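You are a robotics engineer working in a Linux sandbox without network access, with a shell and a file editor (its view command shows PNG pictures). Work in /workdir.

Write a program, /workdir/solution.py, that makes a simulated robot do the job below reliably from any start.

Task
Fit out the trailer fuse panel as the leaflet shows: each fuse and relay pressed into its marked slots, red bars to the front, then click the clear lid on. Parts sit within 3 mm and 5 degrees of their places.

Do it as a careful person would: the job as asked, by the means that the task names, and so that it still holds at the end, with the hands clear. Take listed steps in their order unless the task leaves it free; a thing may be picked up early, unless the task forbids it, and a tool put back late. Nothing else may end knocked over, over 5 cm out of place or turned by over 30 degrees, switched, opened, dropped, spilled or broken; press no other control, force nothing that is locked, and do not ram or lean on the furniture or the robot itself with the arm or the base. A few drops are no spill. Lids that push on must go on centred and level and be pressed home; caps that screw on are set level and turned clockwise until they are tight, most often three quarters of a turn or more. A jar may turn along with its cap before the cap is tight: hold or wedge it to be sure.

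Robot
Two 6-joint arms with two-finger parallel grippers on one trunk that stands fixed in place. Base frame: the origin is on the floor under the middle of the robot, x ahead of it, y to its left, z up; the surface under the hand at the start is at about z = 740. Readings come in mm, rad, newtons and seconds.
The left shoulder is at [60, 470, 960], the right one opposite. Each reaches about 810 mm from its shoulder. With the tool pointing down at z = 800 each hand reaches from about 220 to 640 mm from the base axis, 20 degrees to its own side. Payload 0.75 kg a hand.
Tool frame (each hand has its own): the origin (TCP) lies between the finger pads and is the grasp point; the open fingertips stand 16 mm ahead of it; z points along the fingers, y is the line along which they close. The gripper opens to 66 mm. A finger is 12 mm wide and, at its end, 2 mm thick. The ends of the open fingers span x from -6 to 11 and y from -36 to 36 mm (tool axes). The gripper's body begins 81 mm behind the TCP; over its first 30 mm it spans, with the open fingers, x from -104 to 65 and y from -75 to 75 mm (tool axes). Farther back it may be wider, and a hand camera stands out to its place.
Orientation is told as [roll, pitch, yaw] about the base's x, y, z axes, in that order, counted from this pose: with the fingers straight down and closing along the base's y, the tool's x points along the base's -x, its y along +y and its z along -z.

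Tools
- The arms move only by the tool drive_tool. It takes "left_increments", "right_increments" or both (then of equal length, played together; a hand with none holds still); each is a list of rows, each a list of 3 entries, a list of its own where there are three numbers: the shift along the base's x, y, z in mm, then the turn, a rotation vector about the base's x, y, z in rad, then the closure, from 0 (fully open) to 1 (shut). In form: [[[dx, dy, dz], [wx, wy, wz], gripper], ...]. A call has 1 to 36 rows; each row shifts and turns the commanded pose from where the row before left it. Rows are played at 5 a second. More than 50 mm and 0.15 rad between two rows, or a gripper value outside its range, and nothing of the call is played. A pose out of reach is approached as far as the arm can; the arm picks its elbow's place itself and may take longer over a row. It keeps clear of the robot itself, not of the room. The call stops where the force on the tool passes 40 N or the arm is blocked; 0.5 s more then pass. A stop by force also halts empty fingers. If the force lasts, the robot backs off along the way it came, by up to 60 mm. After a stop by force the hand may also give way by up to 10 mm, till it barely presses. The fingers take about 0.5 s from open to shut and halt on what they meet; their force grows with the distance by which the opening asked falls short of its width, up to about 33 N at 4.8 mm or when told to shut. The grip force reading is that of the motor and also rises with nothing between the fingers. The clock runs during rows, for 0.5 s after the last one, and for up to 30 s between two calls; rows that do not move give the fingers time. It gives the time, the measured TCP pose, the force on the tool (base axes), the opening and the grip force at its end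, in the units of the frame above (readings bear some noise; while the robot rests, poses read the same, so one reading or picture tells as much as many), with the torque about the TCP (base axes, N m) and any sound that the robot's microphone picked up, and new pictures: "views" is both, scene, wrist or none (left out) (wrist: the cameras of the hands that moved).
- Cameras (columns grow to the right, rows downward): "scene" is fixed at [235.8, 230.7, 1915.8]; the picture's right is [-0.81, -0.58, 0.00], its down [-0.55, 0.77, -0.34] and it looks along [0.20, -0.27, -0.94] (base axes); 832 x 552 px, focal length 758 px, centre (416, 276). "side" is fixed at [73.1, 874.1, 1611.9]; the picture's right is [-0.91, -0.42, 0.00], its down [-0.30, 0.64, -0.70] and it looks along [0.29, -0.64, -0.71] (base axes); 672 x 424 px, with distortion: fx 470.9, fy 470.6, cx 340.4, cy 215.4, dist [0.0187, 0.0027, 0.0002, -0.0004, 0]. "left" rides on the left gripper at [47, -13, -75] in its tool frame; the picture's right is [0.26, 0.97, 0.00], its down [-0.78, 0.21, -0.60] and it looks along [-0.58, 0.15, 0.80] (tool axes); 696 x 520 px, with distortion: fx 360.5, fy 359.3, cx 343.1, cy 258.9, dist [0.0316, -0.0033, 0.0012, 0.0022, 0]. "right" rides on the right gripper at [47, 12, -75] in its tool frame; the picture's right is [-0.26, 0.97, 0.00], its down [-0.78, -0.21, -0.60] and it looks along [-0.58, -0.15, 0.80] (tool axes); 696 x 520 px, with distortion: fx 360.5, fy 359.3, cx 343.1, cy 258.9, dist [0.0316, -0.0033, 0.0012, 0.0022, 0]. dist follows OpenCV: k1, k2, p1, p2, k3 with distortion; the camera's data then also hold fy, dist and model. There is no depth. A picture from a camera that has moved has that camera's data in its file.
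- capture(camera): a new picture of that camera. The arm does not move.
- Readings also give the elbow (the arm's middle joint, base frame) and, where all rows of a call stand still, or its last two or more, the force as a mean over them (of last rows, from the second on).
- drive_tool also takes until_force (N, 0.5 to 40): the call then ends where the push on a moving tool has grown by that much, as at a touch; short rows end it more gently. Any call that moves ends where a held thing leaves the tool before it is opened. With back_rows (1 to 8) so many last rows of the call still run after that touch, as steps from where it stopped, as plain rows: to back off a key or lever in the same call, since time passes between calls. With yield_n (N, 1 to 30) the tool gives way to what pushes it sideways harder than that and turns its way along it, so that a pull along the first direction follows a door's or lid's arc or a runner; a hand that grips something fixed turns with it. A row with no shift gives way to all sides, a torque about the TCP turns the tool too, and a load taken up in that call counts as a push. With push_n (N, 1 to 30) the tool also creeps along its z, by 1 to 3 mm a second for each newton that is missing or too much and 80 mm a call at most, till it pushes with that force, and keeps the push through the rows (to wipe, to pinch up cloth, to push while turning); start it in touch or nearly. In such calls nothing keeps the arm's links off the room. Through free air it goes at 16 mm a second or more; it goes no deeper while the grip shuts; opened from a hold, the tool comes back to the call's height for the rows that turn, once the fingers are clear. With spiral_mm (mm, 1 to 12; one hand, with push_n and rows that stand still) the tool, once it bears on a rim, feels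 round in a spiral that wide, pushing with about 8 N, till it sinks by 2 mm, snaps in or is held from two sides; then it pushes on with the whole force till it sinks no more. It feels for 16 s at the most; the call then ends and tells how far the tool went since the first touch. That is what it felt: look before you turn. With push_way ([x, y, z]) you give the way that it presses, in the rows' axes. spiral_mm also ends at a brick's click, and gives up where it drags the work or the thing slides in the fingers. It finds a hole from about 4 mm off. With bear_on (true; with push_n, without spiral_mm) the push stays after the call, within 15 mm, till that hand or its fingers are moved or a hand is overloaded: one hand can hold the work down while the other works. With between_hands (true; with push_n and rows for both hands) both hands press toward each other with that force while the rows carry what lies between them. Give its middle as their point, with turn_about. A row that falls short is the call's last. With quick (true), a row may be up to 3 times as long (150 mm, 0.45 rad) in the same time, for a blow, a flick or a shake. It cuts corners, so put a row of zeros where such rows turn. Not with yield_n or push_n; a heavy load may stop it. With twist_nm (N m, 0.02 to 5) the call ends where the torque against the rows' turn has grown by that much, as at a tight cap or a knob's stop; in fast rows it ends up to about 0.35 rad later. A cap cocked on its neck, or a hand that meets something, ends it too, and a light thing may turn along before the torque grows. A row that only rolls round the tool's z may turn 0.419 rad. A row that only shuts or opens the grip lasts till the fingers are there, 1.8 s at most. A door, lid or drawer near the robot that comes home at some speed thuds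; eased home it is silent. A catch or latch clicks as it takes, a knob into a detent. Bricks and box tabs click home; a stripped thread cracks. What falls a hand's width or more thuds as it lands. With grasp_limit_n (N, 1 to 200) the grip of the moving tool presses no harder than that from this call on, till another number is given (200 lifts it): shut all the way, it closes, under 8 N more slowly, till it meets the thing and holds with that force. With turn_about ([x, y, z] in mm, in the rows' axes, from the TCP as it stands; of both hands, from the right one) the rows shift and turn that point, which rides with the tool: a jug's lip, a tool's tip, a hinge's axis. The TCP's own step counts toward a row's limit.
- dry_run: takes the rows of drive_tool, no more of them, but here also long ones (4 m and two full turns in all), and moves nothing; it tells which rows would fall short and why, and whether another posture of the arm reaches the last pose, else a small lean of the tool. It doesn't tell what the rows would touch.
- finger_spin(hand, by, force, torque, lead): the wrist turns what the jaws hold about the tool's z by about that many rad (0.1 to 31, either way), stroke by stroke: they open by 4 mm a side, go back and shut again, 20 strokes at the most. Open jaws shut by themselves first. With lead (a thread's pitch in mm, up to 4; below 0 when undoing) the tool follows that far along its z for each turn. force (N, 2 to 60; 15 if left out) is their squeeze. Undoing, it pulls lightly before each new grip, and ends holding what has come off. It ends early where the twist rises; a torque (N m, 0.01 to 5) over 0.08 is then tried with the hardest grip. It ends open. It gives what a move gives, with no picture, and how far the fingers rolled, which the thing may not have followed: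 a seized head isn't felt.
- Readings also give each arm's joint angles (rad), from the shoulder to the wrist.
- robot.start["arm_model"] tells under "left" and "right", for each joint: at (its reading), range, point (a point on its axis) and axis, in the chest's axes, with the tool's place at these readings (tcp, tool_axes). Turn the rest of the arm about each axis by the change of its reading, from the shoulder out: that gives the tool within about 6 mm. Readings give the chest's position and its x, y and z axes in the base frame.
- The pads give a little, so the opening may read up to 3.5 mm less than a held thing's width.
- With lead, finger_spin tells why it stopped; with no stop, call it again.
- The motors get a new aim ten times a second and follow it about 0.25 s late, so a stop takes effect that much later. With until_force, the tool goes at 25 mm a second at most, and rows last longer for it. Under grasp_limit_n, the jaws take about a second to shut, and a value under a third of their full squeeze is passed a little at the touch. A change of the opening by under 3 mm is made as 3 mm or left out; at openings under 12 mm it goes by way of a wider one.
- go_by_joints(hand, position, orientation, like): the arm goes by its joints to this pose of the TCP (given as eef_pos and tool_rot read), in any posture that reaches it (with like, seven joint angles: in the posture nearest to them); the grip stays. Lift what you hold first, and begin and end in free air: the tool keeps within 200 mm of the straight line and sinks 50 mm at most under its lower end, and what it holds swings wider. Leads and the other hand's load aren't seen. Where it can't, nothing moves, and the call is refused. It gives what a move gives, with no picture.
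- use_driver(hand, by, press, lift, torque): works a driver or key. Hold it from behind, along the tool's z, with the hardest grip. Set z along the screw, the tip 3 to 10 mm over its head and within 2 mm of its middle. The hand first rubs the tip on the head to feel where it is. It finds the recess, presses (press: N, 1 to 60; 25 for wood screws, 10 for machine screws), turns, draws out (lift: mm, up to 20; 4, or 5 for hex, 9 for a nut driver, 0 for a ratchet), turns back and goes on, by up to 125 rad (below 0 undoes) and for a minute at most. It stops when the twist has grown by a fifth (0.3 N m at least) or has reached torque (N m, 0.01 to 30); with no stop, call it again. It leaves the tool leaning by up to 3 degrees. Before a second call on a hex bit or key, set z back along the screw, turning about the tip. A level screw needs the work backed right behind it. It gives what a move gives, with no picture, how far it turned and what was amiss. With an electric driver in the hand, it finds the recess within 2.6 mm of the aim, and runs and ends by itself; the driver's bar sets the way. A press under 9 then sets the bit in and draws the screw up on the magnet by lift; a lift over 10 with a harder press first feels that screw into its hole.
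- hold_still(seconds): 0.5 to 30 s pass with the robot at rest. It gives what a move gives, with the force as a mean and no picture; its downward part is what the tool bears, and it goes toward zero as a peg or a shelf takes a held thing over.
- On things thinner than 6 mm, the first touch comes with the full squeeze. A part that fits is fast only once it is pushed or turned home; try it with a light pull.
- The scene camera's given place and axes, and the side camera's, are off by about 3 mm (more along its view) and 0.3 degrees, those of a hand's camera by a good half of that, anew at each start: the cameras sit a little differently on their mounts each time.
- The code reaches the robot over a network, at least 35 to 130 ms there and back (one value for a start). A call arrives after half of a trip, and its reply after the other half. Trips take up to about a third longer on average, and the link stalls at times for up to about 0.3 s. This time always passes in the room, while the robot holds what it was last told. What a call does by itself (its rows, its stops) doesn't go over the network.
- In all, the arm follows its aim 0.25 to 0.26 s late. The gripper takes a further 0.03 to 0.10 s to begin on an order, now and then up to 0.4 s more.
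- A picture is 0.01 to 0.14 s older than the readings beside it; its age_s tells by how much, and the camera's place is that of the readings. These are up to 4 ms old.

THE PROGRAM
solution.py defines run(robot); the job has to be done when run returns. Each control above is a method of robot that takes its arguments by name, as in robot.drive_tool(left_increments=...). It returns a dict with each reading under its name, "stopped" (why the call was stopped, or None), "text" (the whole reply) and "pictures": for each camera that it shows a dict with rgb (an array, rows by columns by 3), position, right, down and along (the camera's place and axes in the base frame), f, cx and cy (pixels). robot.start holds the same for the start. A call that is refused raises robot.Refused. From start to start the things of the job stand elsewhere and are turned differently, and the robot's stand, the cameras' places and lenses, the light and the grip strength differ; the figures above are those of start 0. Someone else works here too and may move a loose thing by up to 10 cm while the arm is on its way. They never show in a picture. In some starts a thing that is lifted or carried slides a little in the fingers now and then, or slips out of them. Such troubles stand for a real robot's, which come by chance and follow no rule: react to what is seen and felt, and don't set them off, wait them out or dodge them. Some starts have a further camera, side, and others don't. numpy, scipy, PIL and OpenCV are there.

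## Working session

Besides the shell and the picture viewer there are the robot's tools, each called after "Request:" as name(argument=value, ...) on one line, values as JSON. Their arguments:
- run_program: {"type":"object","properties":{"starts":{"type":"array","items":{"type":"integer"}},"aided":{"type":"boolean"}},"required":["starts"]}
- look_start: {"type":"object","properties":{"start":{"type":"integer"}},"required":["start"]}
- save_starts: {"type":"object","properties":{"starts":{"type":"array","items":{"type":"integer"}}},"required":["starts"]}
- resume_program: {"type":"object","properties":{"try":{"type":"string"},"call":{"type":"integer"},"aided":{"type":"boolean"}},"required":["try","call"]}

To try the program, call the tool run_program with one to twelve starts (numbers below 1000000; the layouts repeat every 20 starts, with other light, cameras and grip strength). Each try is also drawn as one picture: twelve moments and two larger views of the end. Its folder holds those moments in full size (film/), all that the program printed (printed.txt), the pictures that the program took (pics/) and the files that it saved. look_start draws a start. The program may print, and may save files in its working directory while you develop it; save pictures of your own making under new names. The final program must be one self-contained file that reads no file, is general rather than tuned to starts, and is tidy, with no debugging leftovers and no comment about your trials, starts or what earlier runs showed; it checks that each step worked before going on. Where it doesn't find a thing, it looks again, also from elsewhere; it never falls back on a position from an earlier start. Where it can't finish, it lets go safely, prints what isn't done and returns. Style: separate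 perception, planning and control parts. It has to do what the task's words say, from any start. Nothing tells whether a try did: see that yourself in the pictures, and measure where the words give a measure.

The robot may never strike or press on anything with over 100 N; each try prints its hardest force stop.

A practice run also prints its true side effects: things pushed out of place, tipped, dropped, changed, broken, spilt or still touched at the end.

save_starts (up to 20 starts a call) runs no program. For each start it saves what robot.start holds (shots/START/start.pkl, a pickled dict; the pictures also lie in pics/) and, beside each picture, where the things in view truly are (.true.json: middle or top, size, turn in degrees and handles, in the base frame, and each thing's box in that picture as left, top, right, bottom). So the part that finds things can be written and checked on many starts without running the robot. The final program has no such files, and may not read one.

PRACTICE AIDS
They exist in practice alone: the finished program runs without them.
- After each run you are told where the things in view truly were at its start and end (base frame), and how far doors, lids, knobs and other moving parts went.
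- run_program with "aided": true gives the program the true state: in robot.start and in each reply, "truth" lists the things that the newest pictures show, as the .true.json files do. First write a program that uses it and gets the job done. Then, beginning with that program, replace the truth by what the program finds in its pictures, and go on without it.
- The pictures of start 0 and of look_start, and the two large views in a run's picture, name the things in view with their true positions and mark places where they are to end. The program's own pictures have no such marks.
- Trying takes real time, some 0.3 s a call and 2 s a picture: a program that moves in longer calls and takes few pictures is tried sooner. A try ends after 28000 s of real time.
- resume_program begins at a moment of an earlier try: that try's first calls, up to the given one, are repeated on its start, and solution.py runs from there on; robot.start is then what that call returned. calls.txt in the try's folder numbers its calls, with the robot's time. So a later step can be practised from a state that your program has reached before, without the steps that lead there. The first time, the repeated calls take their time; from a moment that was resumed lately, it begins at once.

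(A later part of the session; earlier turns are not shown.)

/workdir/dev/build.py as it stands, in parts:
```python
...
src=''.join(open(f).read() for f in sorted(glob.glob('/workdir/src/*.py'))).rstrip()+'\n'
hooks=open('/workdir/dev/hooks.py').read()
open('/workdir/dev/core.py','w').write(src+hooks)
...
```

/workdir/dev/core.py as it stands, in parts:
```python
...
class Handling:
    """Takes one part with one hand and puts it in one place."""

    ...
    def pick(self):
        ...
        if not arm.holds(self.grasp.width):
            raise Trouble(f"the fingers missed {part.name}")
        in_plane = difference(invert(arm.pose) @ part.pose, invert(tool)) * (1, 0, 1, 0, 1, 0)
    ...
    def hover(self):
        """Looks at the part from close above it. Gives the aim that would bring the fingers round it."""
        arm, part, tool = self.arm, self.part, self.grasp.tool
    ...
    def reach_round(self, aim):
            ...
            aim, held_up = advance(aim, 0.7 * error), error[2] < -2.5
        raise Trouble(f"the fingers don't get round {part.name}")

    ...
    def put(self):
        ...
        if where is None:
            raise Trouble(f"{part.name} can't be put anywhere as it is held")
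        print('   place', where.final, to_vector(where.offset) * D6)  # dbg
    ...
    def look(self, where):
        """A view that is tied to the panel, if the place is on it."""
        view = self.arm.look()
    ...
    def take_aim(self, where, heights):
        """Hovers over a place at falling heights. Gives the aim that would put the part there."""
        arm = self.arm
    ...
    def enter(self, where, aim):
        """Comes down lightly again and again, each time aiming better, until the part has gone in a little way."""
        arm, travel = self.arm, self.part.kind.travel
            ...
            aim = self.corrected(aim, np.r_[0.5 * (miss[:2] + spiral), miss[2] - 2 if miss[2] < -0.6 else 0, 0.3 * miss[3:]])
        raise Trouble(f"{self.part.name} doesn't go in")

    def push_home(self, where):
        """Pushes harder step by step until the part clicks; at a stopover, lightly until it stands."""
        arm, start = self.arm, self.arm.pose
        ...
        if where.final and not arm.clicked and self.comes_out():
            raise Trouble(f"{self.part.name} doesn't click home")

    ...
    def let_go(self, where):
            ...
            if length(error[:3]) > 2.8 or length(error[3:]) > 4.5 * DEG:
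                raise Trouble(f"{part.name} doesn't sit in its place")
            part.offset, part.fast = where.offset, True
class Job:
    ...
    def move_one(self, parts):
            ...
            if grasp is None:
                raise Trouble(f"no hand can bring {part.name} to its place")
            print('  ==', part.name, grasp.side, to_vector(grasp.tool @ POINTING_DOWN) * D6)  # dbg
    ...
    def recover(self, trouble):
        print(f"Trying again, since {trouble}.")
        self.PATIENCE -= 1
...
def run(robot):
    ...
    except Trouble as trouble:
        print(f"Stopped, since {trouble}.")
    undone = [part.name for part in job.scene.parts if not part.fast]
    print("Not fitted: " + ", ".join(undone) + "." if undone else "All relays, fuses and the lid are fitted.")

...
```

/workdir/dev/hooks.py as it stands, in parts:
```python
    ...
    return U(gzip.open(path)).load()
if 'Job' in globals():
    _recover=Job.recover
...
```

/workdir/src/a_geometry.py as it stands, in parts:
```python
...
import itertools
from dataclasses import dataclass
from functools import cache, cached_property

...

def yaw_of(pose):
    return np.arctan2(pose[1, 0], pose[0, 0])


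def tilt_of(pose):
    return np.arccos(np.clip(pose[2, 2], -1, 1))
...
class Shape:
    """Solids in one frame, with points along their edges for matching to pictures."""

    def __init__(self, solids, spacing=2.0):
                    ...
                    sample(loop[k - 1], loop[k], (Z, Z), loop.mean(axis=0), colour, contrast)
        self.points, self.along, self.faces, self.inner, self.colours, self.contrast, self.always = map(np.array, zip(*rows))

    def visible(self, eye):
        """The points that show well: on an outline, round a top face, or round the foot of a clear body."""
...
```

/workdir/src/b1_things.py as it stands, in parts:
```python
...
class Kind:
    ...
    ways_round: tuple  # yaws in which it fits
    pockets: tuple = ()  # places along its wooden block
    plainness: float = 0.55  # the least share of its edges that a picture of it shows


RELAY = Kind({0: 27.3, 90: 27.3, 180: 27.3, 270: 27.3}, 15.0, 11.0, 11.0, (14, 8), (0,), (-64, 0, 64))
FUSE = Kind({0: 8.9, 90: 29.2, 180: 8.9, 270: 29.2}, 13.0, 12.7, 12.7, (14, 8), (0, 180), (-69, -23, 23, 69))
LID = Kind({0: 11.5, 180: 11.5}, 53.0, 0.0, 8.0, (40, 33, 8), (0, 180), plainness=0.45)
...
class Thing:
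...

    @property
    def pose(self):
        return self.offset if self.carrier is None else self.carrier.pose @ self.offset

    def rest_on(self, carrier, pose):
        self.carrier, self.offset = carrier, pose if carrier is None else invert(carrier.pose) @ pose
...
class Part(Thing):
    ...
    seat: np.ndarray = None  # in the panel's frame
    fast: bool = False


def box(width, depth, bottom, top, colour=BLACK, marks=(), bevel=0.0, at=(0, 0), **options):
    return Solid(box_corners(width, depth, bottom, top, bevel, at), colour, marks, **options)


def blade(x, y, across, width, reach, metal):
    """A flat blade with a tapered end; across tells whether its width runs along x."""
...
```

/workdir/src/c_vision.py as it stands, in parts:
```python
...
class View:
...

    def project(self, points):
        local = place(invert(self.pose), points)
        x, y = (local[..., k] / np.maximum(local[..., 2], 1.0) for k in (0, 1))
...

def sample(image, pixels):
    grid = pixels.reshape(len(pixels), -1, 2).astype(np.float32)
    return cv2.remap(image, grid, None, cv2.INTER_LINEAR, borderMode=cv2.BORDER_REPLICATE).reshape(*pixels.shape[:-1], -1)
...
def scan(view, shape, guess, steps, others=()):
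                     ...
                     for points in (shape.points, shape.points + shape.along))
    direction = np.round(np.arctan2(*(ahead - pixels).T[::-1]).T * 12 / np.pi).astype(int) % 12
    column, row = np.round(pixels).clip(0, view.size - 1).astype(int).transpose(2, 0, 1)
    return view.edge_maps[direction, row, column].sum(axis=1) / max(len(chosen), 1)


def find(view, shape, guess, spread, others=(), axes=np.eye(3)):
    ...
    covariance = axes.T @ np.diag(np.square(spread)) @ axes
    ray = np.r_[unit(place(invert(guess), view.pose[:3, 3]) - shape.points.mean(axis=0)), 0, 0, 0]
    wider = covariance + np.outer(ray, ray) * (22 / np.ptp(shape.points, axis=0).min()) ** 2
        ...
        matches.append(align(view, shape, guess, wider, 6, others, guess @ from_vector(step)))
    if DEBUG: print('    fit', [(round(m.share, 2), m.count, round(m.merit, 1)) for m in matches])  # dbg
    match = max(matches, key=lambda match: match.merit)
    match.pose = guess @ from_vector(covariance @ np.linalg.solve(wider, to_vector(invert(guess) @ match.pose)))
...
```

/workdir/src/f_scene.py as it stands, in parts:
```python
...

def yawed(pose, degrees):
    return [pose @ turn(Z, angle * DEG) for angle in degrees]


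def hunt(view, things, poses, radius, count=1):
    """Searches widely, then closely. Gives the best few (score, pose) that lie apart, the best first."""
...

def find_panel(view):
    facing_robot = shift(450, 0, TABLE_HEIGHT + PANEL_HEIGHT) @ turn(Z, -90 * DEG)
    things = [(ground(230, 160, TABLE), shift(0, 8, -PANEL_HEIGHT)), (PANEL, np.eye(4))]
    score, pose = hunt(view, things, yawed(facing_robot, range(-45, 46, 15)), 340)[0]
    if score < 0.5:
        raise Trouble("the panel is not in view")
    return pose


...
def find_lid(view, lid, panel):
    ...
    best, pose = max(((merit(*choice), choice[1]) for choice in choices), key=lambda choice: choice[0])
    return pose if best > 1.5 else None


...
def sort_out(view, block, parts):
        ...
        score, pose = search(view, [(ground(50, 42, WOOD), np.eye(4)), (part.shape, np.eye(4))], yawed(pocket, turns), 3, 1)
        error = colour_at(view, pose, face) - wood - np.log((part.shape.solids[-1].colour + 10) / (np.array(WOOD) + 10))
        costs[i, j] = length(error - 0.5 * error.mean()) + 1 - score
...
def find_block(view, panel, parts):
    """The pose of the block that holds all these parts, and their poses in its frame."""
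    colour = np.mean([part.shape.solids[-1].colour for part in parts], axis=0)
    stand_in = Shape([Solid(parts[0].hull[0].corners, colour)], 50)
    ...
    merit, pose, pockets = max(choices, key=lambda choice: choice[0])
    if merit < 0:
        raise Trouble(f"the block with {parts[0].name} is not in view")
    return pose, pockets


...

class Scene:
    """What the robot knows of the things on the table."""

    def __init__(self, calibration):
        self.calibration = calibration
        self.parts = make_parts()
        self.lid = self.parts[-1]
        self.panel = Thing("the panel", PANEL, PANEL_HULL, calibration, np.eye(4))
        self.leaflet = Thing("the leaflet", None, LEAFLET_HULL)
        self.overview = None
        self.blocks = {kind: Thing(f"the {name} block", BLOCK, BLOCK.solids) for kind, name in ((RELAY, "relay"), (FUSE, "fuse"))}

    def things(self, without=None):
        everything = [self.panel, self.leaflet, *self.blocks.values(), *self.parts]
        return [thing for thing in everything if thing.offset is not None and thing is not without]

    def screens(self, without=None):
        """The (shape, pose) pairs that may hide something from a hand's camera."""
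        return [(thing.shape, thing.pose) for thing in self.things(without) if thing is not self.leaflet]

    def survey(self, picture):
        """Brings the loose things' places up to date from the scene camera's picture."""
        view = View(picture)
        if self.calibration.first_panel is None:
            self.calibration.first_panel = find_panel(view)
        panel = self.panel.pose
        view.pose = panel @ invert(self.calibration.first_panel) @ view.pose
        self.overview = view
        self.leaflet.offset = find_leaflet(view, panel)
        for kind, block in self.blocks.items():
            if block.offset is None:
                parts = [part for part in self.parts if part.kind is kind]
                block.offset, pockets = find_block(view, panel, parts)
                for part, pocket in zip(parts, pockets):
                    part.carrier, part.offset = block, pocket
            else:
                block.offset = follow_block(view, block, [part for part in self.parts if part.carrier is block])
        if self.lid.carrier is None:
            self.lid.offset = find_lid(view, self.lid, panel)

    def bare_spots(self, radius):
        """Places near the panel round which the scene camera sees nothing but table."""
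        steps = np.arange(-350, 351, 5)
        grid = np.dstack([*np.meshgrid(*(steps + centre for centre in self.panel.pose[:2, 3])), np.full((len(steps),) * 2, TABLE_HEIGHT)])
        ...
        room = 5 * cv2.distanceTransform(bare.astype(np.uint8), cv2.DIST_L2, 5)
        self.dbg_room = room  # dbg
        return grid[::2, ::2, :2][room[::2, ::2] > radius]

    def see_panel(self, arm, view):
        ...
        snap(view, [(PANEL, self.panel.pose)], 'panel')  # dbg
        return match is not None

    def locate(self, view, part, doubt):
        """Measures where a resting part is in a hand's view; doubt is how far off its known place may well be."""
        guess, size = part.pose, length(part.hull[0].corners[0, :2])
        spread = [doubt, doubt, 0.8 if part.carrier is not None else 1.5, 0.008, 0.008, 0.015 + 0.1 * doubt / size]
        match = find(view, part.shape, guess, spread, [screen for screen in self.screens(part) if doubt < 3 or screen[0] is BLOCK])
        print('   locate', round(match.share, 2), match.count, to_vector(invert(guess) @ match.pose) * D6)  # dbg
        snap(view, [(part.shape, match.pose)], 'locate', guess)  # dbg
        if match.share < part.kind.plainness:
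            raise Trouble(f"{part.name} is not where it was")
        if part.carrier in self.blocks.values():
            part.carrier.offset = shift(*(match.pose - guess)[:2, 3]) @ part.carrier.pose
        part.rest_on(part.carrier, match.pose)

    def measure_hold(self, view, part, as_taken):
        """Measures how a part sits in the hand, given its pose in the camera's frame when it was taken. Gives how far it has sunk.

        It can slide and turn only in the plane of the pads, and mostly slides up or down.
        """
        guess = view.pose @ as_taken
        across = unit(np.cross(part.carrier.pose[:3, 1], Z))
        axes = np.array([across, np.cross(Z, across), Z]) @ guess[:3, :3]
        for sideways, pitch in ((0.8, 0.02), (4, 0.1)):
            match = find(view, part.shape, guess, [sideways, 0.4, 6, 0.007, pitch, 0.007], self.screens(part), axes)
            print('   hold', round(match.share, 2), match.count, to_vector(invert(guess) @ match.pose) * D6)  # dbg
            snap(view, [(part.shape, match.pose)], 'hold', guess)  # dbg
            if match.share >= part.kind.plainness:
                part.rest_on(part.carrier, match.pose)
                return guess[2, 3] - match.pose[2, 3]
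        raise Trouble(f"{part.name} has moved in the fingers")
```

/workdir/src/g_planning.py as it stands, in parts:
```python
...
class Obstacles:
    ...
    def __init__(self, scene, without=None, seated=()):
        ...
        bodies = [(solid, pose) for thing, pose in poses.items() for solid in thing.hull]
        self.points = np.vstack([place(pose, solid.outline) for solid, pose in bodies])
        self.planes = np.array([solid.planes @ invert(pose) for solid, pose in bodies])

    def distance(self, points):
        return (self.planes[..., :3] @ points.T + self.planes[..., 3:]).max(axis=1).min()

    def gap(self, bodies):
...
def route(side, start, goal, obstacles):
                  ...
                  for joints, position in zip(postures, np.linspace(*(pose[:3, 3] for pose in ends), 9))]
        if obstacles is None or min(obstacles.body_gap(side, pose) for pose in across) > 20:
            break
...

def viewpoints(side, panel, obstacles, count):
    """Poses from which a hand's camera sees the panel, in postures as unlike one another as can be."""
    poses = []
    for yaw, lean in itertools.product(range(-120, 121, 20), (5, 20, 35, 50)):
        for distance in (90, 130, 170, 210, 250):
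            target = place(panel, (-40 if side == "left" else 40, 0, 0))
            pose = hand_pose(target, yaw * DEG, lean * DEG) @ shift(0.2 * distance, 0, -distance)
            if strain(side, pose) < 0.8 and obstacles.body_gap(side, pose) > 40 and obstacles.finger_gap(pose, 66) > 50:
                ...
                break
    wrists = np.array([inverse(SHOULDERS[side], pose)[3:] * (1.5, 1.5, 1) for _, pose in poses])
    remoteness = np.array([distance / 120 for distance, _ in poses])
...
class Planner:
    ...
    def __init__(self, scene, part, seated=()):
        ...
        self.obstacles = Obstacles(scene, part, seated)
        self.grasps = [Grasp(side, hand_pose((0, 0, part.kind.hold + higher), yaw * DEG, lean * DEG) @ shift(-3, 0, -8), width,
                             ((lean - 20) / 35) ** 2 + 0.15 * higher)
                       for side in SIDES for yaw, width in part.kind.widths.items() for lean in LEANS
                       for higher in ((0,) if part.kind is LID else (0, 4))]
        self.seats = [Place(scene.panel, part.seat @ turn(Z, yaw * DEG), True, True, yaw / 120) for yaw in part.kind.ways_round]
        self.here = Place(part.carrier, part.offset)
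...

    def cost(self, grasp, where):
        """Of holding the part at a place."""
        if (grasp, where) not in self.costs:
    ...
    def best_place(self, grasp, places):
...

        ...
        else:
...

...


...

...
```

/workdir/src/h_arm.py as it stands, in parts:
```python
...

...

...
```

View /workdir/view/a.png

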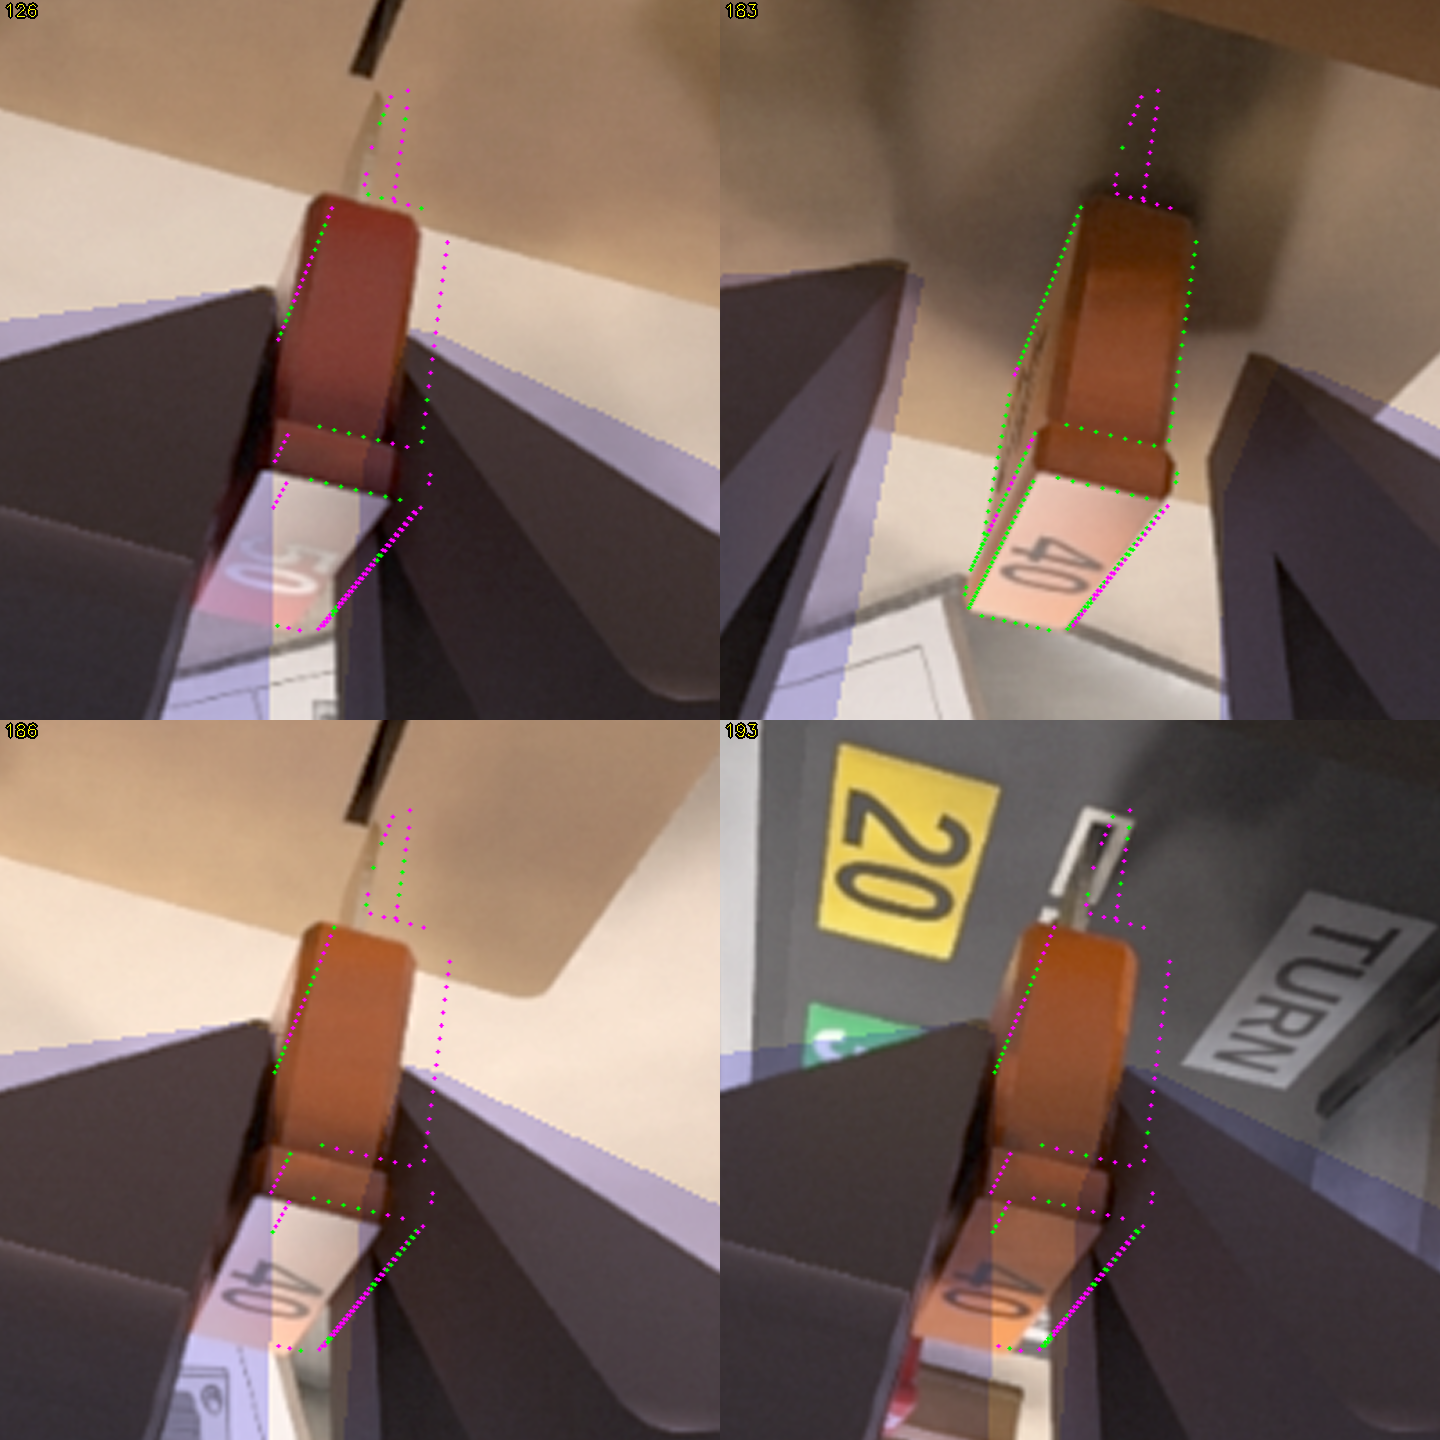

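```bash
cd /workdir && cat > dev/t67.py <<'E'
from rv import *
from multiprocessing import Pool
VAR=[(0.8,.4),(0.8,1.2),(0.8,2),(4,.4),(4,1.5)]
def one(run):
    out=[]; L=pickle.load(open(f'{run}/log.pkl','rb')); G={(e[1],e[2]):e[6] for e in L if e[0]=='view'}
    pan={e[1] for e in L if e[0]=='view' and e[2]=='panel'}; done=set()
    for c,name,mk,poses,part in views(run):
        if name!='hold' or c in done or c not in pan: continue
        done.add(c)
        if sum(1 for o in out if o[2]==part.name and c-o[1]<12)>=2: continue
        v=mk(); g=G[c,name]; E=panel_error(run,c); t=true_part(L,c,part,E@g)
        if t is None: continue
        finger=(v.pose@v.riders[0][1]); across=unit(np.cross(finger[:3,1],Z)); W=np.array([across,np.cross(Z,across),Z]); axes=W@g[:3,:3]
        r=[]
        for sx,sy in VAR:
            m=find(v,part.shape,g,[sx,sy,6,.007,.02 if sx<1 else .1,.007],(),axes)
            r.append(np.r_[m.share,W@(place(E@m.pose,(0,0,MID[part.kind]))-t['centre']),(W@(m.pose-g)[:3,3])[1]])
        out.append((run[5:],c,part.name,np.array(r)))
    return out
with Pool(2) as p: R=sum(p.map(one,sorted(glob.glob('runs/031_*')+glob.glob('runs/028_*'))),[])
pickle.dump(R,open('dev/t67.pkl','wb'))
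np.set_printoptions(precision=2)
for kind in ('relay','fuse','lid'):
    A=np.array([r[3] for r in R if kind in r[2]]); print(kind,len(A))
    for i,v in enumerate(VAR): print(v,'share',np.percentile(A[:,i,0],[0,2,10,50]),'rms',np.sqrt((A[:,i,1:4]**2).mean(0)),'max',np.abs(A[:,i,1:4]).max(0),'dy',np.percentile(A[:,i,4],[0,50,100]))
E
time OMP_NUM_THREADS=1 python3 dev/t67.py
```

```text
relay 128
(0.8, 0.4) share [0.74 0.75 0.78 0.85] rms [0.41 0.35 0.38] max [1.28 1.53 1.06] dy [-0.3   0.01  1.37]
(0.8, 1.2) share [0.74 0.76 0.78 0.85] rms [0.42 0.34 0.39] max [1.3  1.53 1.07] dy [-0.34  0.02  1.5 ]
(0.8, 2) share [0.74 0.75 0.78 0.85] rms [0.42 0.35 0.39] max [1.3  1.53 1.08] dy [-0.35  0.01  1.51]
(4, 0.4) share [0.74 0.75 0.79 0.85] rms [0.4  0.34 0.38] max [1.21 1.53 0.99] dy [-0.29  0.01  1.25]
(4, 1.5) share [0.74 0.76 0.79 0.85] rms [0.39 0.34 0.38] max [1.23 1.52 1.01] dy [-0.34  0.    1.41]
fuse 189
(0.8, 0.4) share [0.44 0.6  0.67 0.76] rms [1.17 0.45 1.62] max [4.59 1.53 8.7 ] dy [-1.53 -0.01  1.41]
(0.8, 1.2) share [0.57 0.61 0.67 0.76] rms [1.16 0.42 1.51] max [4.63 1.52 8.72] dy [-1.95 -0.01  1.69]
(0.8, 2) share [0.57 0.61 0.67 0.76] rms [1.16 0.42 1.51] max [4.63 1.52 8.72] dy [-1.97 -0.01  1.61]
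(4, 0.4) share [0.57 0.63 0.69 0.77] rms [1.13 0.42 1.55] max [4.82 1.5  7.91] dy [-1.    0.01  0.68]
(4, 1.5) share [0.57 0.64 0.69 0.77] rms [0.67 0.38 1.06] max [2.9  1.5  3.47] dy [-1.55  0.02  1.81]
lid 36
(0.8, 0.4) share [0.6  0.61 0.71 0.8 ] rms [1.33 0.37 0.91] max [4.51 0.86 4.73] dy [-0.46 -0.02  1.58]
(0.8, 1.2) share [0.62 0.68 0.72 0.81] rms [1.34 0.38 0.48] max [4.69 0.86 0.91] dy [-0.47 -0.02  2.09]
(0.8, 2) share [0.63 0.68 0.72 0.8 ] rms [1.35 0.38 0.48] max [4.67 0.86 0.91] dy [-0.47 -0.02  2.1 ]
(4, 0.4) share [0.62 0.62 0.72 0.79] rms [1.55 0.37 0.92] max [6.77 0.86 4.73] dy [-0.46 -0.02  1.58]
(4, 1.5) share [0.62 0.68 0.72 0.8 ] rms [1.12 0.38 0.49] max [4.58 0.86 0.92] dy [-0.47 -0.03  2.1 ]
real	4m12.256s
user	7m17.816s
sys	0m7.200s
```

```bash
cd /workdir && python3 - <<'E'
import pickle,numpy as np
np.set_printoptions(suppress=True,precision=1,linewidth=220)
R=pickle.load(open('dev/t67.pkl','rb'))
for run,c,n,r in R:
    if max(np.abs(r[1,1:4]).max(),np.abs(r[4,1:4]).max())>1.9: print(run,c,n[4:8],*['%.2f %s'%(r[i,0],r[i,1:]) for i in (0,1,4)],sep=' | ')
E
```

```text
028_start10 | 214 | 20 A | 0.78 [ 2.1  0.8 -2.5 -0.2] | 0.80 [ 2.   0.8 -2.4 -0.2] | 0.84 [ 0.6  0.5 -1.  -0.5]
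028_start10 | 245 | 20 A | 0.74 [ 2.8 -0.8 -2.4  0.2] | 0.75 [ 2.7 -0.8 -2.3  0.2] | 0.77 [ 1.3 -0.6 -1.2  0.4]
028_start10 | 311 | 20 A | 0.78 [ 1.8 -0.4 -2.2  0.2] | 0.80 [ 1.7 -0.3 -2.1  0.2] | 0.80 [ 1.1 -0.3 -1.3  0.3]
028_start10 | 331 | 20 A | 0.76 [ 1.4  0.1 -2.2  0.2] | 0.76 [ 1.3  0.1 -2.1  0.2] | 0.77 [ 0.7  0.2 -1.4  0.3]
028_start11 | 153 | 40 A | 0.76 [ 2.   1.2 -1.3 -0.1] | 0.76 [ 1.9  1.2 -1.2 -0.1] | 0.76 [ 0.9  1.  -0.6 -0.3]
028_start11 | 182 | 30 A | 0.78 [ 2.2 -0.8 -3.1  0.3] | 0.76 [ 2.  -0.7 -2.9  0.3] | 0.77 [ 1.3 -0.6 -2.   0.4]
028_start2 | 134 | 50 A | 0.76 [ 3.4  0.5 -2.2  0. ] | 0.76 [ 3.4  0.5 -2.2  0. ] | 0.82 [ 1.4  0.3 -0.1 -0.2]
028_start3 | 162 | 40 A | 0.76 [ 1.6 -0.3 -2.1 -0.3] | 0.76 [ 1.4 -0.3 -2.  -0.3] | 0.76 [ 0.  -0.5 -0.7 -0.5]
028_start3 | 195 | 40 A | 0.77 [ 1.5 -0.5 -2.2  0.1] | 0.77 [ 1.4 -0.5 -2.1  0.1] | 0.77 [ 0.9 -0.4 -1.5  0.2]
028_start4 | 185 | 40 A | 0.82 [ 1.6  0.1 -2.  -0. ] | 0.82 [ 1.6  0.1 -2.  -0. ] | 0.82 [ 1.6  0.1 -2.  -0. ]
028_start4 | 240 | 20 A | 0.75 [ 0.2  0.5 -2.  -0.1] | 0.75 [ 0.2  0.5 -1.9 -0.1] | 0.76 [-0.3  0.4 -1.5 -0.2]
028_start4 | 271 | 20 A | 0.78 [ 0.4  0.7 -3.  -0.1] | 0.78 [ 0.4  0.7 -2.9 -0.1] | 0.81 [ 0.3  0.6 -2.5 -0.1]
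028_start4 | 273 | 20 A | 0.75 [ 0.2  0.5 -2.7 -0. ] | 0.75 [ 0.2  0.5 -2.7 -0. ] | 0.78 [ 0.2  0.5 -2.5 -0.1]
028_start5 | 154 | 50 A | 0.67 [ 4.6 -1.3 -8.7 -0.1] | 0.67 [ 4.6 -1.3 -8.7 -0.1] | 0.64 [ 0.9  0.1 -3.5  1.3]
028_start5 | 156 | 50 A | 0.70 [ 4.4 -1.2 -7.6 -0. ] | 0.74 [ 3.7 -0.5 -6.6  0.7] | 0.75 [ 1.2  0.2 -1.8  1.3]
028_start5 | 174 | 50 A | 0.72 [ 3.6 -1.  -6.2 -0.1] | 0.76 [ 3.6 -1.  -6.2 -0.1] | 0.77 [ 0.4  0.2 -1.3  1.1]
028_start5 | 176 | 50 A | 0.73 [ 3.1 -1.5 -5.9 -0.2] | 0.71 [ 2.3 -0.6 -3.6  0.6] | 0.73 [ 0.5 -0.2 -1.4  1. ]
028_start8 | 245 | 20 A | 0.82 [ 1.5  0.7 -2.9 -0.2] | 0.82 [ 1.4  0.7 -2.9 -0.2] | 0.82 [ 0.1  0.5 -1.8 -0.4]
028_start8 | 247 | 20 A | 0.74 [ 1.6  0.8 -2.1 -0.3] | 0.74 [ 1.5  0.8 -2.  -0.3] | 0.74 [ 0.5  0.6 -1.1 -0.5]
028_start8 | 276 | 20 A | 0.78 [ 0.5  0.  -2.9 -0. ] | 0.78 [ 0.5  0.  -2.9 -0. ] | 0.79 [-0.3 -0.  -2.5 -0.1]
028_start8 | 278 | 20 A | 0.75 [ 0.5  0.4 -1.  -0.1] | 0.76 [ 0.5  0.5 -0.9  0. ] | 0.80 [-0.   0.4 -1.9 -0.1]
028_start9 | 153 | 50 A | 0.63 [ 1.7  0.1 -4.2 -0.2] | 0.63 [ 1.6  0.  -4.1 -0.2] | 0.66 [ 0.4 -0.1 -3.3 -0.4]
028_start9 | 155 | 50 A | 0.74 [ 1.4  0.4 -1.3 -0.1] | 0.74 [ 1.4  0.4 -1.2 -0.1] | 0.76 [ 0.6  0.3 -2.1 -0.2]
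028_start9 | 245 | 30 A | 0.79 [-1.3 -0.6  3.4  0.1] | 0.79 [-1.3 -0.5  3.4  0.1] | 0.79 [-1.  -0.5  3.   0.2]
028_start9 | 335 | lid | 0.60 [-4.5 -0.4  4.7  0.3] | 0.81 [-4.7  0.7 -0.8  2.1] | 0.81 [-4.6  0.7 -0.9  2.1]
028_start9 | 337 | lid | 0.74 [-4.5  0.1 -0.2  1.6] | 0.74 [-4.4  0.2 -0.3  1.6] | 0.78 [ 0.8  0.1 -0.4  1.6]
031_start0 | 185 | 50 A | 0.75 [-0.7  0.1 -0.6  1.2] | 0.74 [-1.8  0.5 -0.4  1.7] | 0.74 [-2.7  0.6 -0.3  1.8]
031_start0 | 342 | lid | 0.61 [ 1.9  0.2 -0.6  0.3] | 0.62 [ 1.9  0.2 -0.6  0.3] | 0.62 [ 1.9  0.2 -0.6  0.3]
031_start12 | 169 | 40 A | 0.77 [-2.3 -0.5  1.4 -0.2] | 0.76 [-2.4 -0.5  1.4 -0.2] | 0.77 [-0.9 -0.3  0.5  0. ]
031_start12 | 171 | 40 A | 0.76 [-2.1 -0.1  1.1 -0.1] | 0.76 [-2.1 -0.1  1.2 -0.1] | 0.76 [-0.8  0.1  0.3  0.1]
031_start12 | 187 | 40 A | 0.68 [-2.7 -0.4 -0.1  0.2] | 0.68 [-2.6 -0.4 -0.2  0.2] | 0.74 [-1.  -0.3  0.2  0.3]
031_start12 | 215 | 30 A | 0.68 [-2.1 -0.6  1.2 -0.2] | 0.67 [-2.2 -0.6  1.3 -0.2] | 0.78 [-1.2 -0.4  0.4 -0. ]
031_start13 | 124 | 50 A | 0.66 [ 1.6 -0.6 -2.  -0.4] | 0.66 [ 1.8 -0.6 -2.1 -0.5] | 0.66 [ 0.8 -0.5 -1.5 -0.3]
031_start13 | 185 | 40 A | 0.62 [-0.2 -0.3 -0.5 -0.1] | 0.64 [-0.1 -0.3 -0.6 -0.2] | 0.72 [ 2.9 -0.6 -2.5 -0.5]
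031_start13 | 210 | 30 A | 0.65 [ 0.7 -0.4 -1.8 -0.3] | 0.65 [ 0.9 -0.5 -2.  -0.4] | 0.65 [ 0.5 -0.4 -1.5 -0.3]
031_start14 | 129 | 50 A | 0.66 [ 1.7 -0.2 -0.9 -0.1] | 0.66 [ 1.7 -0.2 -1.  -0.1] | 0.75 [ 0.5 -0.2 -2.1 -0. ]
031_start14 | 131 | 50 A | 0.67 [ 1.7 -0.1 -1.3 -0.2] | 0.67 [ 1.8 -0.1 -1.4 -0.2] | 0.73 [ 0.5 -0.  -2.  -0.1]
031_start17 | 131 | 50 A | 0.72 [-0.7 -0.1 -1.3 -1.5] | 0.73 [-1.5 -0.3 -0.7 -1.7] | 0.82 [-0.8 -0.1 -2.  -1.5]
031_start2 | 191 | 30 A | 0.62 [-0.2 -0.  -0.8  0.2] | 0.61 [-0.2 -0.  -0.9  0.2] | 0.64 [-0.7  0.1 -3.4  0.3]
031_start2 | 193 | 30 A | 0.65 [ 0.6  0.5 -0.6  0.2] | 0.64 [ 0.7  0.5 -0.7  0.2] | 0.70 [ 0.1  0.5 -2.   0.2]
031_start5 | 141 | 50 A | 0.78 [ 1.  -0.7 -1.9 -0.3] | 0.78 [ 1.2 -0.7 -2.1 -0.3] | 0.79 [ 0.8 -0.7 -1.5 -0.2]
```

```bash
cd /workdir && python3 - <<'E'
s=open('dev/t67.py').read()
s=s.replace("VAR=[(0.8,.4),(0.8,1.2),(0.8,2),(4,.4),(4,1.5)]","VAR=[(0.8,1.5,.02),(1.5,1.5,.02),(2.5,1.5,.02),(4,1.5,.02),(2.5,1.5,.05),(4,1.5,.1)]")
s=s.replace("for sx,sy in VAR","for sx,sy,sp in VAR").replace(".02 if sx<1 else .1","sp")
s=s.replace("+glob.glob('runs/028_*')","").replace("        done.add(c)\n","        done.add(c)\n        if part.kind is RELAY: continue\n").replace("('relay','fuse','lid')","('fuse','lid')").replace(">=2: continue",">=3: continue")
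open('dev/t67.py','w').write(s)
E
time OMP_NUM_THREADS=1 python3 dev/t67.py
```

```text
fuse 141
(0.8, 1.5, 0.02) share [0.57 0.61 0.66 0.75] rms [1.02 0.35 0.88] max [2.62 0.76 2.1 ] dy [-2.04  0.02  1.7 ]
(1.5, 1.5, 0.02) share [0.57 0.61 0.65 0.76] rms [0.82 0.33 0.76] max [2.14 0.74 1.91] dy [-1.84  0.03  1.53]
(2.5, 1.5, 0.02) share [0.57 0.6  0.66 0.75] rms [0.64 0.32 0.7 ] max [1.7  0.7  1.68] dy [-1.7   0.06  1.5 ]
(4, 1.5, 0.02) share [0.57 0.61 0.65 0.75] rms [0.59 0.32 0.7 ] max [1.57 0.86 1.83] dy [-1.68  0.06  1.46]
(2.5, 1.5, 0.05) share [0.57 0.61 0.65 0.76] rms [0.66 0.32 0.78] max [2.33 0.68 2.31] dy [-1.89  0.06  1.76]
(4, 1.5, 0.1) share [0.57 0.62 0.66 0.76] rms [0.67 0.32 0.89] max [2.9  0.98 3.42] dy [-1.55  0.06  1.81]
lid 30
(0.8, 1.5, 0.02) share [0.61 0.65 0.69 0.77] rms [0.92 0.42 0.63] max [1.94 0.9  1.69] dy [-0.84 -0.13  0.28]
(1.5, 1.5, 0.02) share [0.62 0.65 0.69 0.77] rms [1.04 0.42 0.63] max [2.54 0.9  1.64] dy [-0.86 -0.14  0.28]
(2.5, 1.5, 0.02) share [0.62 0.65 0.69 0.77] rms [1.05 0.42 0.64] max [2.59 0.91 1.66] dy [-0.87 -0.14  0.28]
(4, 1.5, 0.02) share [0.62 0.65 0.7  0.78] rms [1.08 0.42 0.64] max [2.64 0.92 1.67] dy [-0.87 -0.14  0.28]
(2.5, 1.5, 0.05) share [0.62 0.65 0.69 0.77] rms [1.05 0.42 0.64] max [2.59 0.91 1.66] dy [-0.87 -0.14  0.28]
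(4, 1.5, 0.1) share [0.62 0.65 0.69 0.78] rms [1.05 0.42 0.64] max [2.61 0.91 1.67] dy [-0.87 -0.14  0.28]
real	2m9.554s
user	3m53.452s
sys	0m2.798s
```

```bash
cd /workdir && cp -r src dev/src_031 && python3 - <<'E'
def sub(path,*pairs):
    s=open(path).read()
    for a,b in pairs:
        assert s.count(a)==1,(path,a,s.count(a))
        s=s.replace(a,b)
    open(path,'w').write(s)
sub('src/a_geometry.py',("from dataclasses import dataclass\n","from contextlib import suppress\nfrom dataclasses import dataclass, field\n"),
("def yaw_of(pose):\n    return np.arctan2(pose[1, 0], pose[0, 0])\n\n\n","def yawed(pose, degrees):\n    return [pose @ turn(Z, angle * DEG) for angle in degrees]\n\n\n"),
("        self.points, self.along, self.faces, self.inner, self.colours, self.contrast, self.always = map(np.array, zip(*rows))\n",
 "        self.points, self.along, self.faces, self.inner, self.colours, self.contrast, self.always = map(np.array, zip(*rows))\n        self.middle = self.points.mean(axis=0)\n"))
sub('src/b1_things.py',
("    pockets: tuple = ()  # places along its wooden block\n","    pockets: tuple = ()  # places along its wooden block\n    lying: tuple = ()  # attitudes in which it lies on a side\n"),
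("RELAY = Kind({0: 27.3, 90: 27.3, 180: 27.3, 270: 27.3}, 15.0, 11.0, 11.0, (14, 8), (0,), (-64, 0, 64))\nFUSE = Kind({0: 8.9, 90: 29.2, 180: 8.9, 270: 29.2}, 13.0, 12.7, 12.7, (14, 8), (0, 180), (-69, -23, 23, 69))",
 "ON_A_SIDE = tuple(turn(axis, angle * DEG) for axis in (X, Y) for angle in (90, -90))\nRELAY = Kind({0: 27.3, 90: 27.3, 180: 27.3, 270: 27.3}, 15.0, 11.0, 11.0, (14, 8), (0,), (-64, 0, 64), ON_A_SIDE)\nFUSE = Kind({0: 8.9, 90: 29.2, 180: 8.9, 270: 29.2}, 13.0, 12.7, 12.7, (14, 8), (0, 180), (-69, -23, 23, 69), ON_A_SIDE[:2])"),
("    fast: bool = False\n","    fast: bool = False\n    lost: bool = False  # then its pose is only the last one known\n    failed_grasps: list = field(default_factory=list)\n\n    @property\n    def colour(self):\n        return self.shape.solids[-1].colour\n"))
sub('src/c_vision.py',
("- shape.points.mean(axis=0)), 0, 0, 0]","- shape.middle), 0, 0, 0]"),
("    if DEBUG: print('    fit', [(round(m.share, 2), m.count, round(m.merit, 1)) for m in matches])  # dbg\n",""),
("""    return match


""",'''    return match


def likeness(rgb, colour):
    """How nearly pixels have a colour, in more or less light: from 0 to 1."""
    wanted = np.log(np.float32(colour) + 10)
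    error = np.log(rgb + 10) - wanted
    light = error.mean(axis=-1)
    hue = np.square(error - light[..., None]).sum(axis=-1)
    return np.exp(-hue / (0.17 + 0.8 * wanted.std()) ** 2 - ((light + 0.15) / 0.7) ** 2)


def scattered(poses, pivot, shifts, turns, random):
    """The poses, each shifted, and turned about a point given in its own frame, at random."""
    moved = poses.copy()
    moved[:, :3, :3] = Rotation.from_rotvec(random.normal(size=(len(poses), 3)) * turns).as_matrix() @ poses[:, :3, :3]
    moved[:, :3, 3] += (poses - moved)[:, :3, :3] @ pivot + random.normal(size=(len(poses), 3)) * shifts
    return moved


class Appraiser:
    """Scores poses of any attitude, all near one place, by the edges and colours that a view has under a shape."""

    SIGHT_LINES = unit(np.random.default_rng(0).normal(size=(300, 3)))

    def __init__(self, view, shape, near):
        self.view, self.shape, self.scale = view, shape, view.scale_at(near)
        self.chosen = np.s_[::1 + len(shape.points) // 260]
        eyes = shape.middle + length(view.pose[:3, 3] - near) * self.SIGHT_LINES
        self.visible = np.array([shape.visible(eye)[self.chosen] for eye in eyes])
        palette, self.colour_index = np.unique(shape.colours[self.chosen], axis=0, return_inverse=True)
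        self.colour_maps = np.array([likeness(view.rgb, colour) for colour in palette]) * view.free

    def scores(self, poses, blur):
        """blur is how far, in mm, an edge may lie from where a pose has it."""
        width = blur * self.scale
        maps = np.array([cv2.GaussianBlur(edges, (0, 0), width) for edges in self.view.edge_maps * self.view.free])
        maps *= np.hypot(1, width / 1.4)
        return np.concatenate([self.score_batch(poses[first:first + 4000], maps) for first in range(0, len(poses), 4000)])

    def score_batch(self, poses, edge_maps):
        view, shape = self.view, self.shape
        eyes = np.einsum("nij,ni->nj", poses[:, :3, :3], view.pose[:3, 3] - poses[:, :3, 3]) - shape.middle
        seen = self.visible[(eyes @ self.SIGHT_LINES.T).argmax(axis=1)]
        pose_index, point_index = np.nonzero(seen)
        pixels, ahead, inner = (view.project((points[self.chosen] @ poses[:, :3, :3].transpose(0, 2, 1) + poses[:, None, :3, 3])[seen])
                                for points in (shape.points, shape.points + shape.along, shape.inner))
        edge = view.look_up(edge_maps, direction_index(ahead - pixels), pixels)
        colour = view.look_up(self.colour_maps, self.colour_index[point_index], inner)
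        return np.bincount(pose_index, edge * (0.4 + colour) + 0.25 * colour, len(poses)) / np.maximum(seen.sum(axis=1), 1)


def narrow_down(views, shape, poses, coarseness, random):
    """Keeps the poses that agree best with all views, and scatters them less and less. Gives the best (score, pose)."""
    appraisers = [Appraiser(view, shape, poses[:, :3, 3].mean(axis=0)) for view in views]
    corners = np.vstack([solid.corners for solid in shape.solids])
    radius = np.linalg.norm(shape.points - shape.middle, axis=1).mean()
    for blur, kept in zip(coarseness * np.array([3, 2.4, 1.8, 1.3, 1, 0.7, 0.5]), (300, 200, 120, 80, 40, 20, 10)):
        in_table = TABLE_HEIGHT - 2 - blur - (poses[:, 2, :3] @ corners.T + poses[:, 2, 3:]).min(axis=1)
        scores = np.mean([appraiser.scores(poses, blur) for appraiser in appraisers], axis=0) - 0.05 * in_table.clip(0)
        best = poses[np.argsort(-scores)[:kept]]
        offspring = scattered(np.repeat(best, 4000 // kept, axis=0), shape.middle, 0.8 * blur, 1.3 * blur / radius, random)
        poses = np.vstack([*yawed(best, range(0, 360, 90)), offspring])
    return scores.max(), best[0]


'''),
('''    direction = np.round(np.arctan2(*(ahead - pixels).T[::-1]).T * 12 / np.pi).astype(int) % 12
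    column, row = np.round(pixels).clip(0, view.size - 1).astype(int).transpose(2, 0, 1)
    return view.edge_maps[direction, row, column].sum(axis=1) / max(len(chosen), 1)
''','''    return view.look_up(view.edge_maps, direction_index(ahead - pixels), pixels).sum(axis=1) / max(len(chosen), 1)
'''),
('''    def project(self, points):
''','''    def look_up(self, maps, index, pixels):
        pixels = np.round(pixels).clip(0, self.size - 1).astype(int)
        return maps[index, pixels[..., 1], pixels[..., 0]]

    def project(self, points):
'''),
('''def sample(image, pixels):
''','''def direction_index(steps):
    """Which of a view's edge maps holds the edges that run along these steps."""
    return np.round(np.arctan2(steps[..., 1], steps[..., 0]) * 12 / np.pi).astype(int) % 12


def sample(image, pixels):
'''))
sub('src/f_scene.py',
("def yawed(pose, degrees):\n    return [pose @ turn(Z, angle * DEG) for angle in degrees]\n\n\n",""),
("def find_panel(view):\n","def find_panel(view):\n    \"\"\"Its pose, or None.\"\"\"\n"),
("    if score < 0.5:\n        raise Trouble(\"the panel is not in view\")\n    return pose\n","    print('   panel score', score)  # dbg\n    return pose if score > 0.5 else None\n"),
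("np.log((part.shape.solids[-1].colour + 10)","np.log((part.colour + 10)"),
("np.mean([part.shape.solids[-1].colour for part","np.mean([part.colour for part"),
('"""The pose of the block that holds all these parts, and their poses in its frame."""','"""The pose of the block that holds all these parts, and their poses in its frame; or None and no poses."""'),
("    if merit < 0:\n        raise Trouble(f\"the block with {parts[0].name} is not in view\")\n    return pose, pockets\n","    print('   block merit', merit)  # dbg\n    return (pose, pockets) if merit > 0 else (None, [])\n"),
("    return pose if best > 1.5 else None\n","    print('   lid merit', best)  # dbg\n    return pose if best > 1.5 else None\n"),
("class Scene:\n",'''def traces(before, after, part):
    """Pixels, round where a part was lost, at which something of its colour has appeared; the clearest first."""
    old, new = (cv2.blur(view.rgb, (3, 3)) for view in (before, after))
    change = np.log((new + 20) / (old + 20))
    change = np.linalg.norm(change - np.median(change, axis=(0, 1)), axis=2)
    own, table, wood = (likeness(new, colour) for colour in (part.colour, TABLE, WOOD))
    clarity = cv2.GaussianBlur(np.clip(change / 0.2 - 0.4, 0, 1) * own ** 2 / (own + table + wood + 1e-6), (0, 0), 6)
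    below = np.r_[part.pose[:2, 3], TABLE_HEIGHT]
    clarity *= np.exp(-(np.linalg.norm(np.indices(after.size).T - after.project(below), axis=2) / after.scale_at(below) / 330) ** 4)
    pixels = []
    while len(pixels) < 3 and clarity.max() > 0.03:
        pixels.append(cv2.minMaxLoc(clarity)[3])
        cv2.circle(clarity, pixels[-1], 22, 0, -1)
    return pixels


def shows_red_bar(view, relay):
    """Whether a relay's top is redder at the bar than along its other three sides."""
    bar = relay.shape.solids[-1].marks[0][0].mean(axis=0) + np.outer((-5, 0, 5), X)
    redness = [red - max(green, blue) for red, green, blue in (colour_at(view, pose, bar) for pose in yawed(relay.pose, range(0, 360, 90)))]
    return redness[0] > max(redness[1:]) + 0.2


class Scene:
'''))
s=open('src/f_scene.py').read()
a=s.index('    def __init__(self, calibration):'); b=s.index('    def bare_spots(')
s=s[:a]+'''    def __init__(self, calibration):
        self.calibration = calibration
        self.parts = make_parts()
        self.lid = self.parts[-1]
        self.panel = Thing("the panel", PANEL, PANEL_HULL, calibration)
        self.leaflet = Thing("the leaflet", None, LEAFLET_HULL)
        self.blocks = {kind: Thing(f"the {name} block", BLOCK, BLOCK.solids) for kind, name in ((RELAY, "relay"), (FUSE, "fuse"))}
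        self.overview = None  # the scene camera's latest view
        self.orderly_view = None  # its latest with no part lost
        self.anchor = None  # the panel's pose as that camera has it
        self.random = np.random.default_rng(0)

    def things(self, without=None):
        everything = [self.panel, self.leaflet, *self.blocks.values(), *self.parts]
        return [thing for thing in everything if thing.offset is not None and thing is not without]

    def missing(self):
        return [thing for thing in (self.panel, *self.blocks.values(), self.lid) if thing.offset is None]

    def screens(self, without=None):
        """The (shape, pose) pairs that may hide something from a hand's camera."""
        return [(thing.shape, thing.pose) for thing in self.things(without) if thing is not self.leaflet]

    def survey(self, picture):
        """Brings the things' places up to date from the scene camera's picture."""
        view = self.overview = View(picture)
        if not any(part.lost for part in self.parts):
            self.orderly_view = view
        if self.panel.offset is None:
            self.find_missing(view)
            self.anchor = self.calibration.first_panel
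            return
        if self.anchor is not None:
            view.pose = self.panel.pose @ invert(self.anchor) @ view.pose
        self.leaflet.offset = find_leaflet(view, self.panel.pose)
        for block in self.blocks.values():
            if block.offset is not None:
                block.offset = follow_block(view, block, [part for part in self.parts if part.carrier is block])
        if self.lid.offset is not None and self.lid.carrier is None and not self.lid.lost:
            pose = find_lid(view, self.lid, self.panel.pose)
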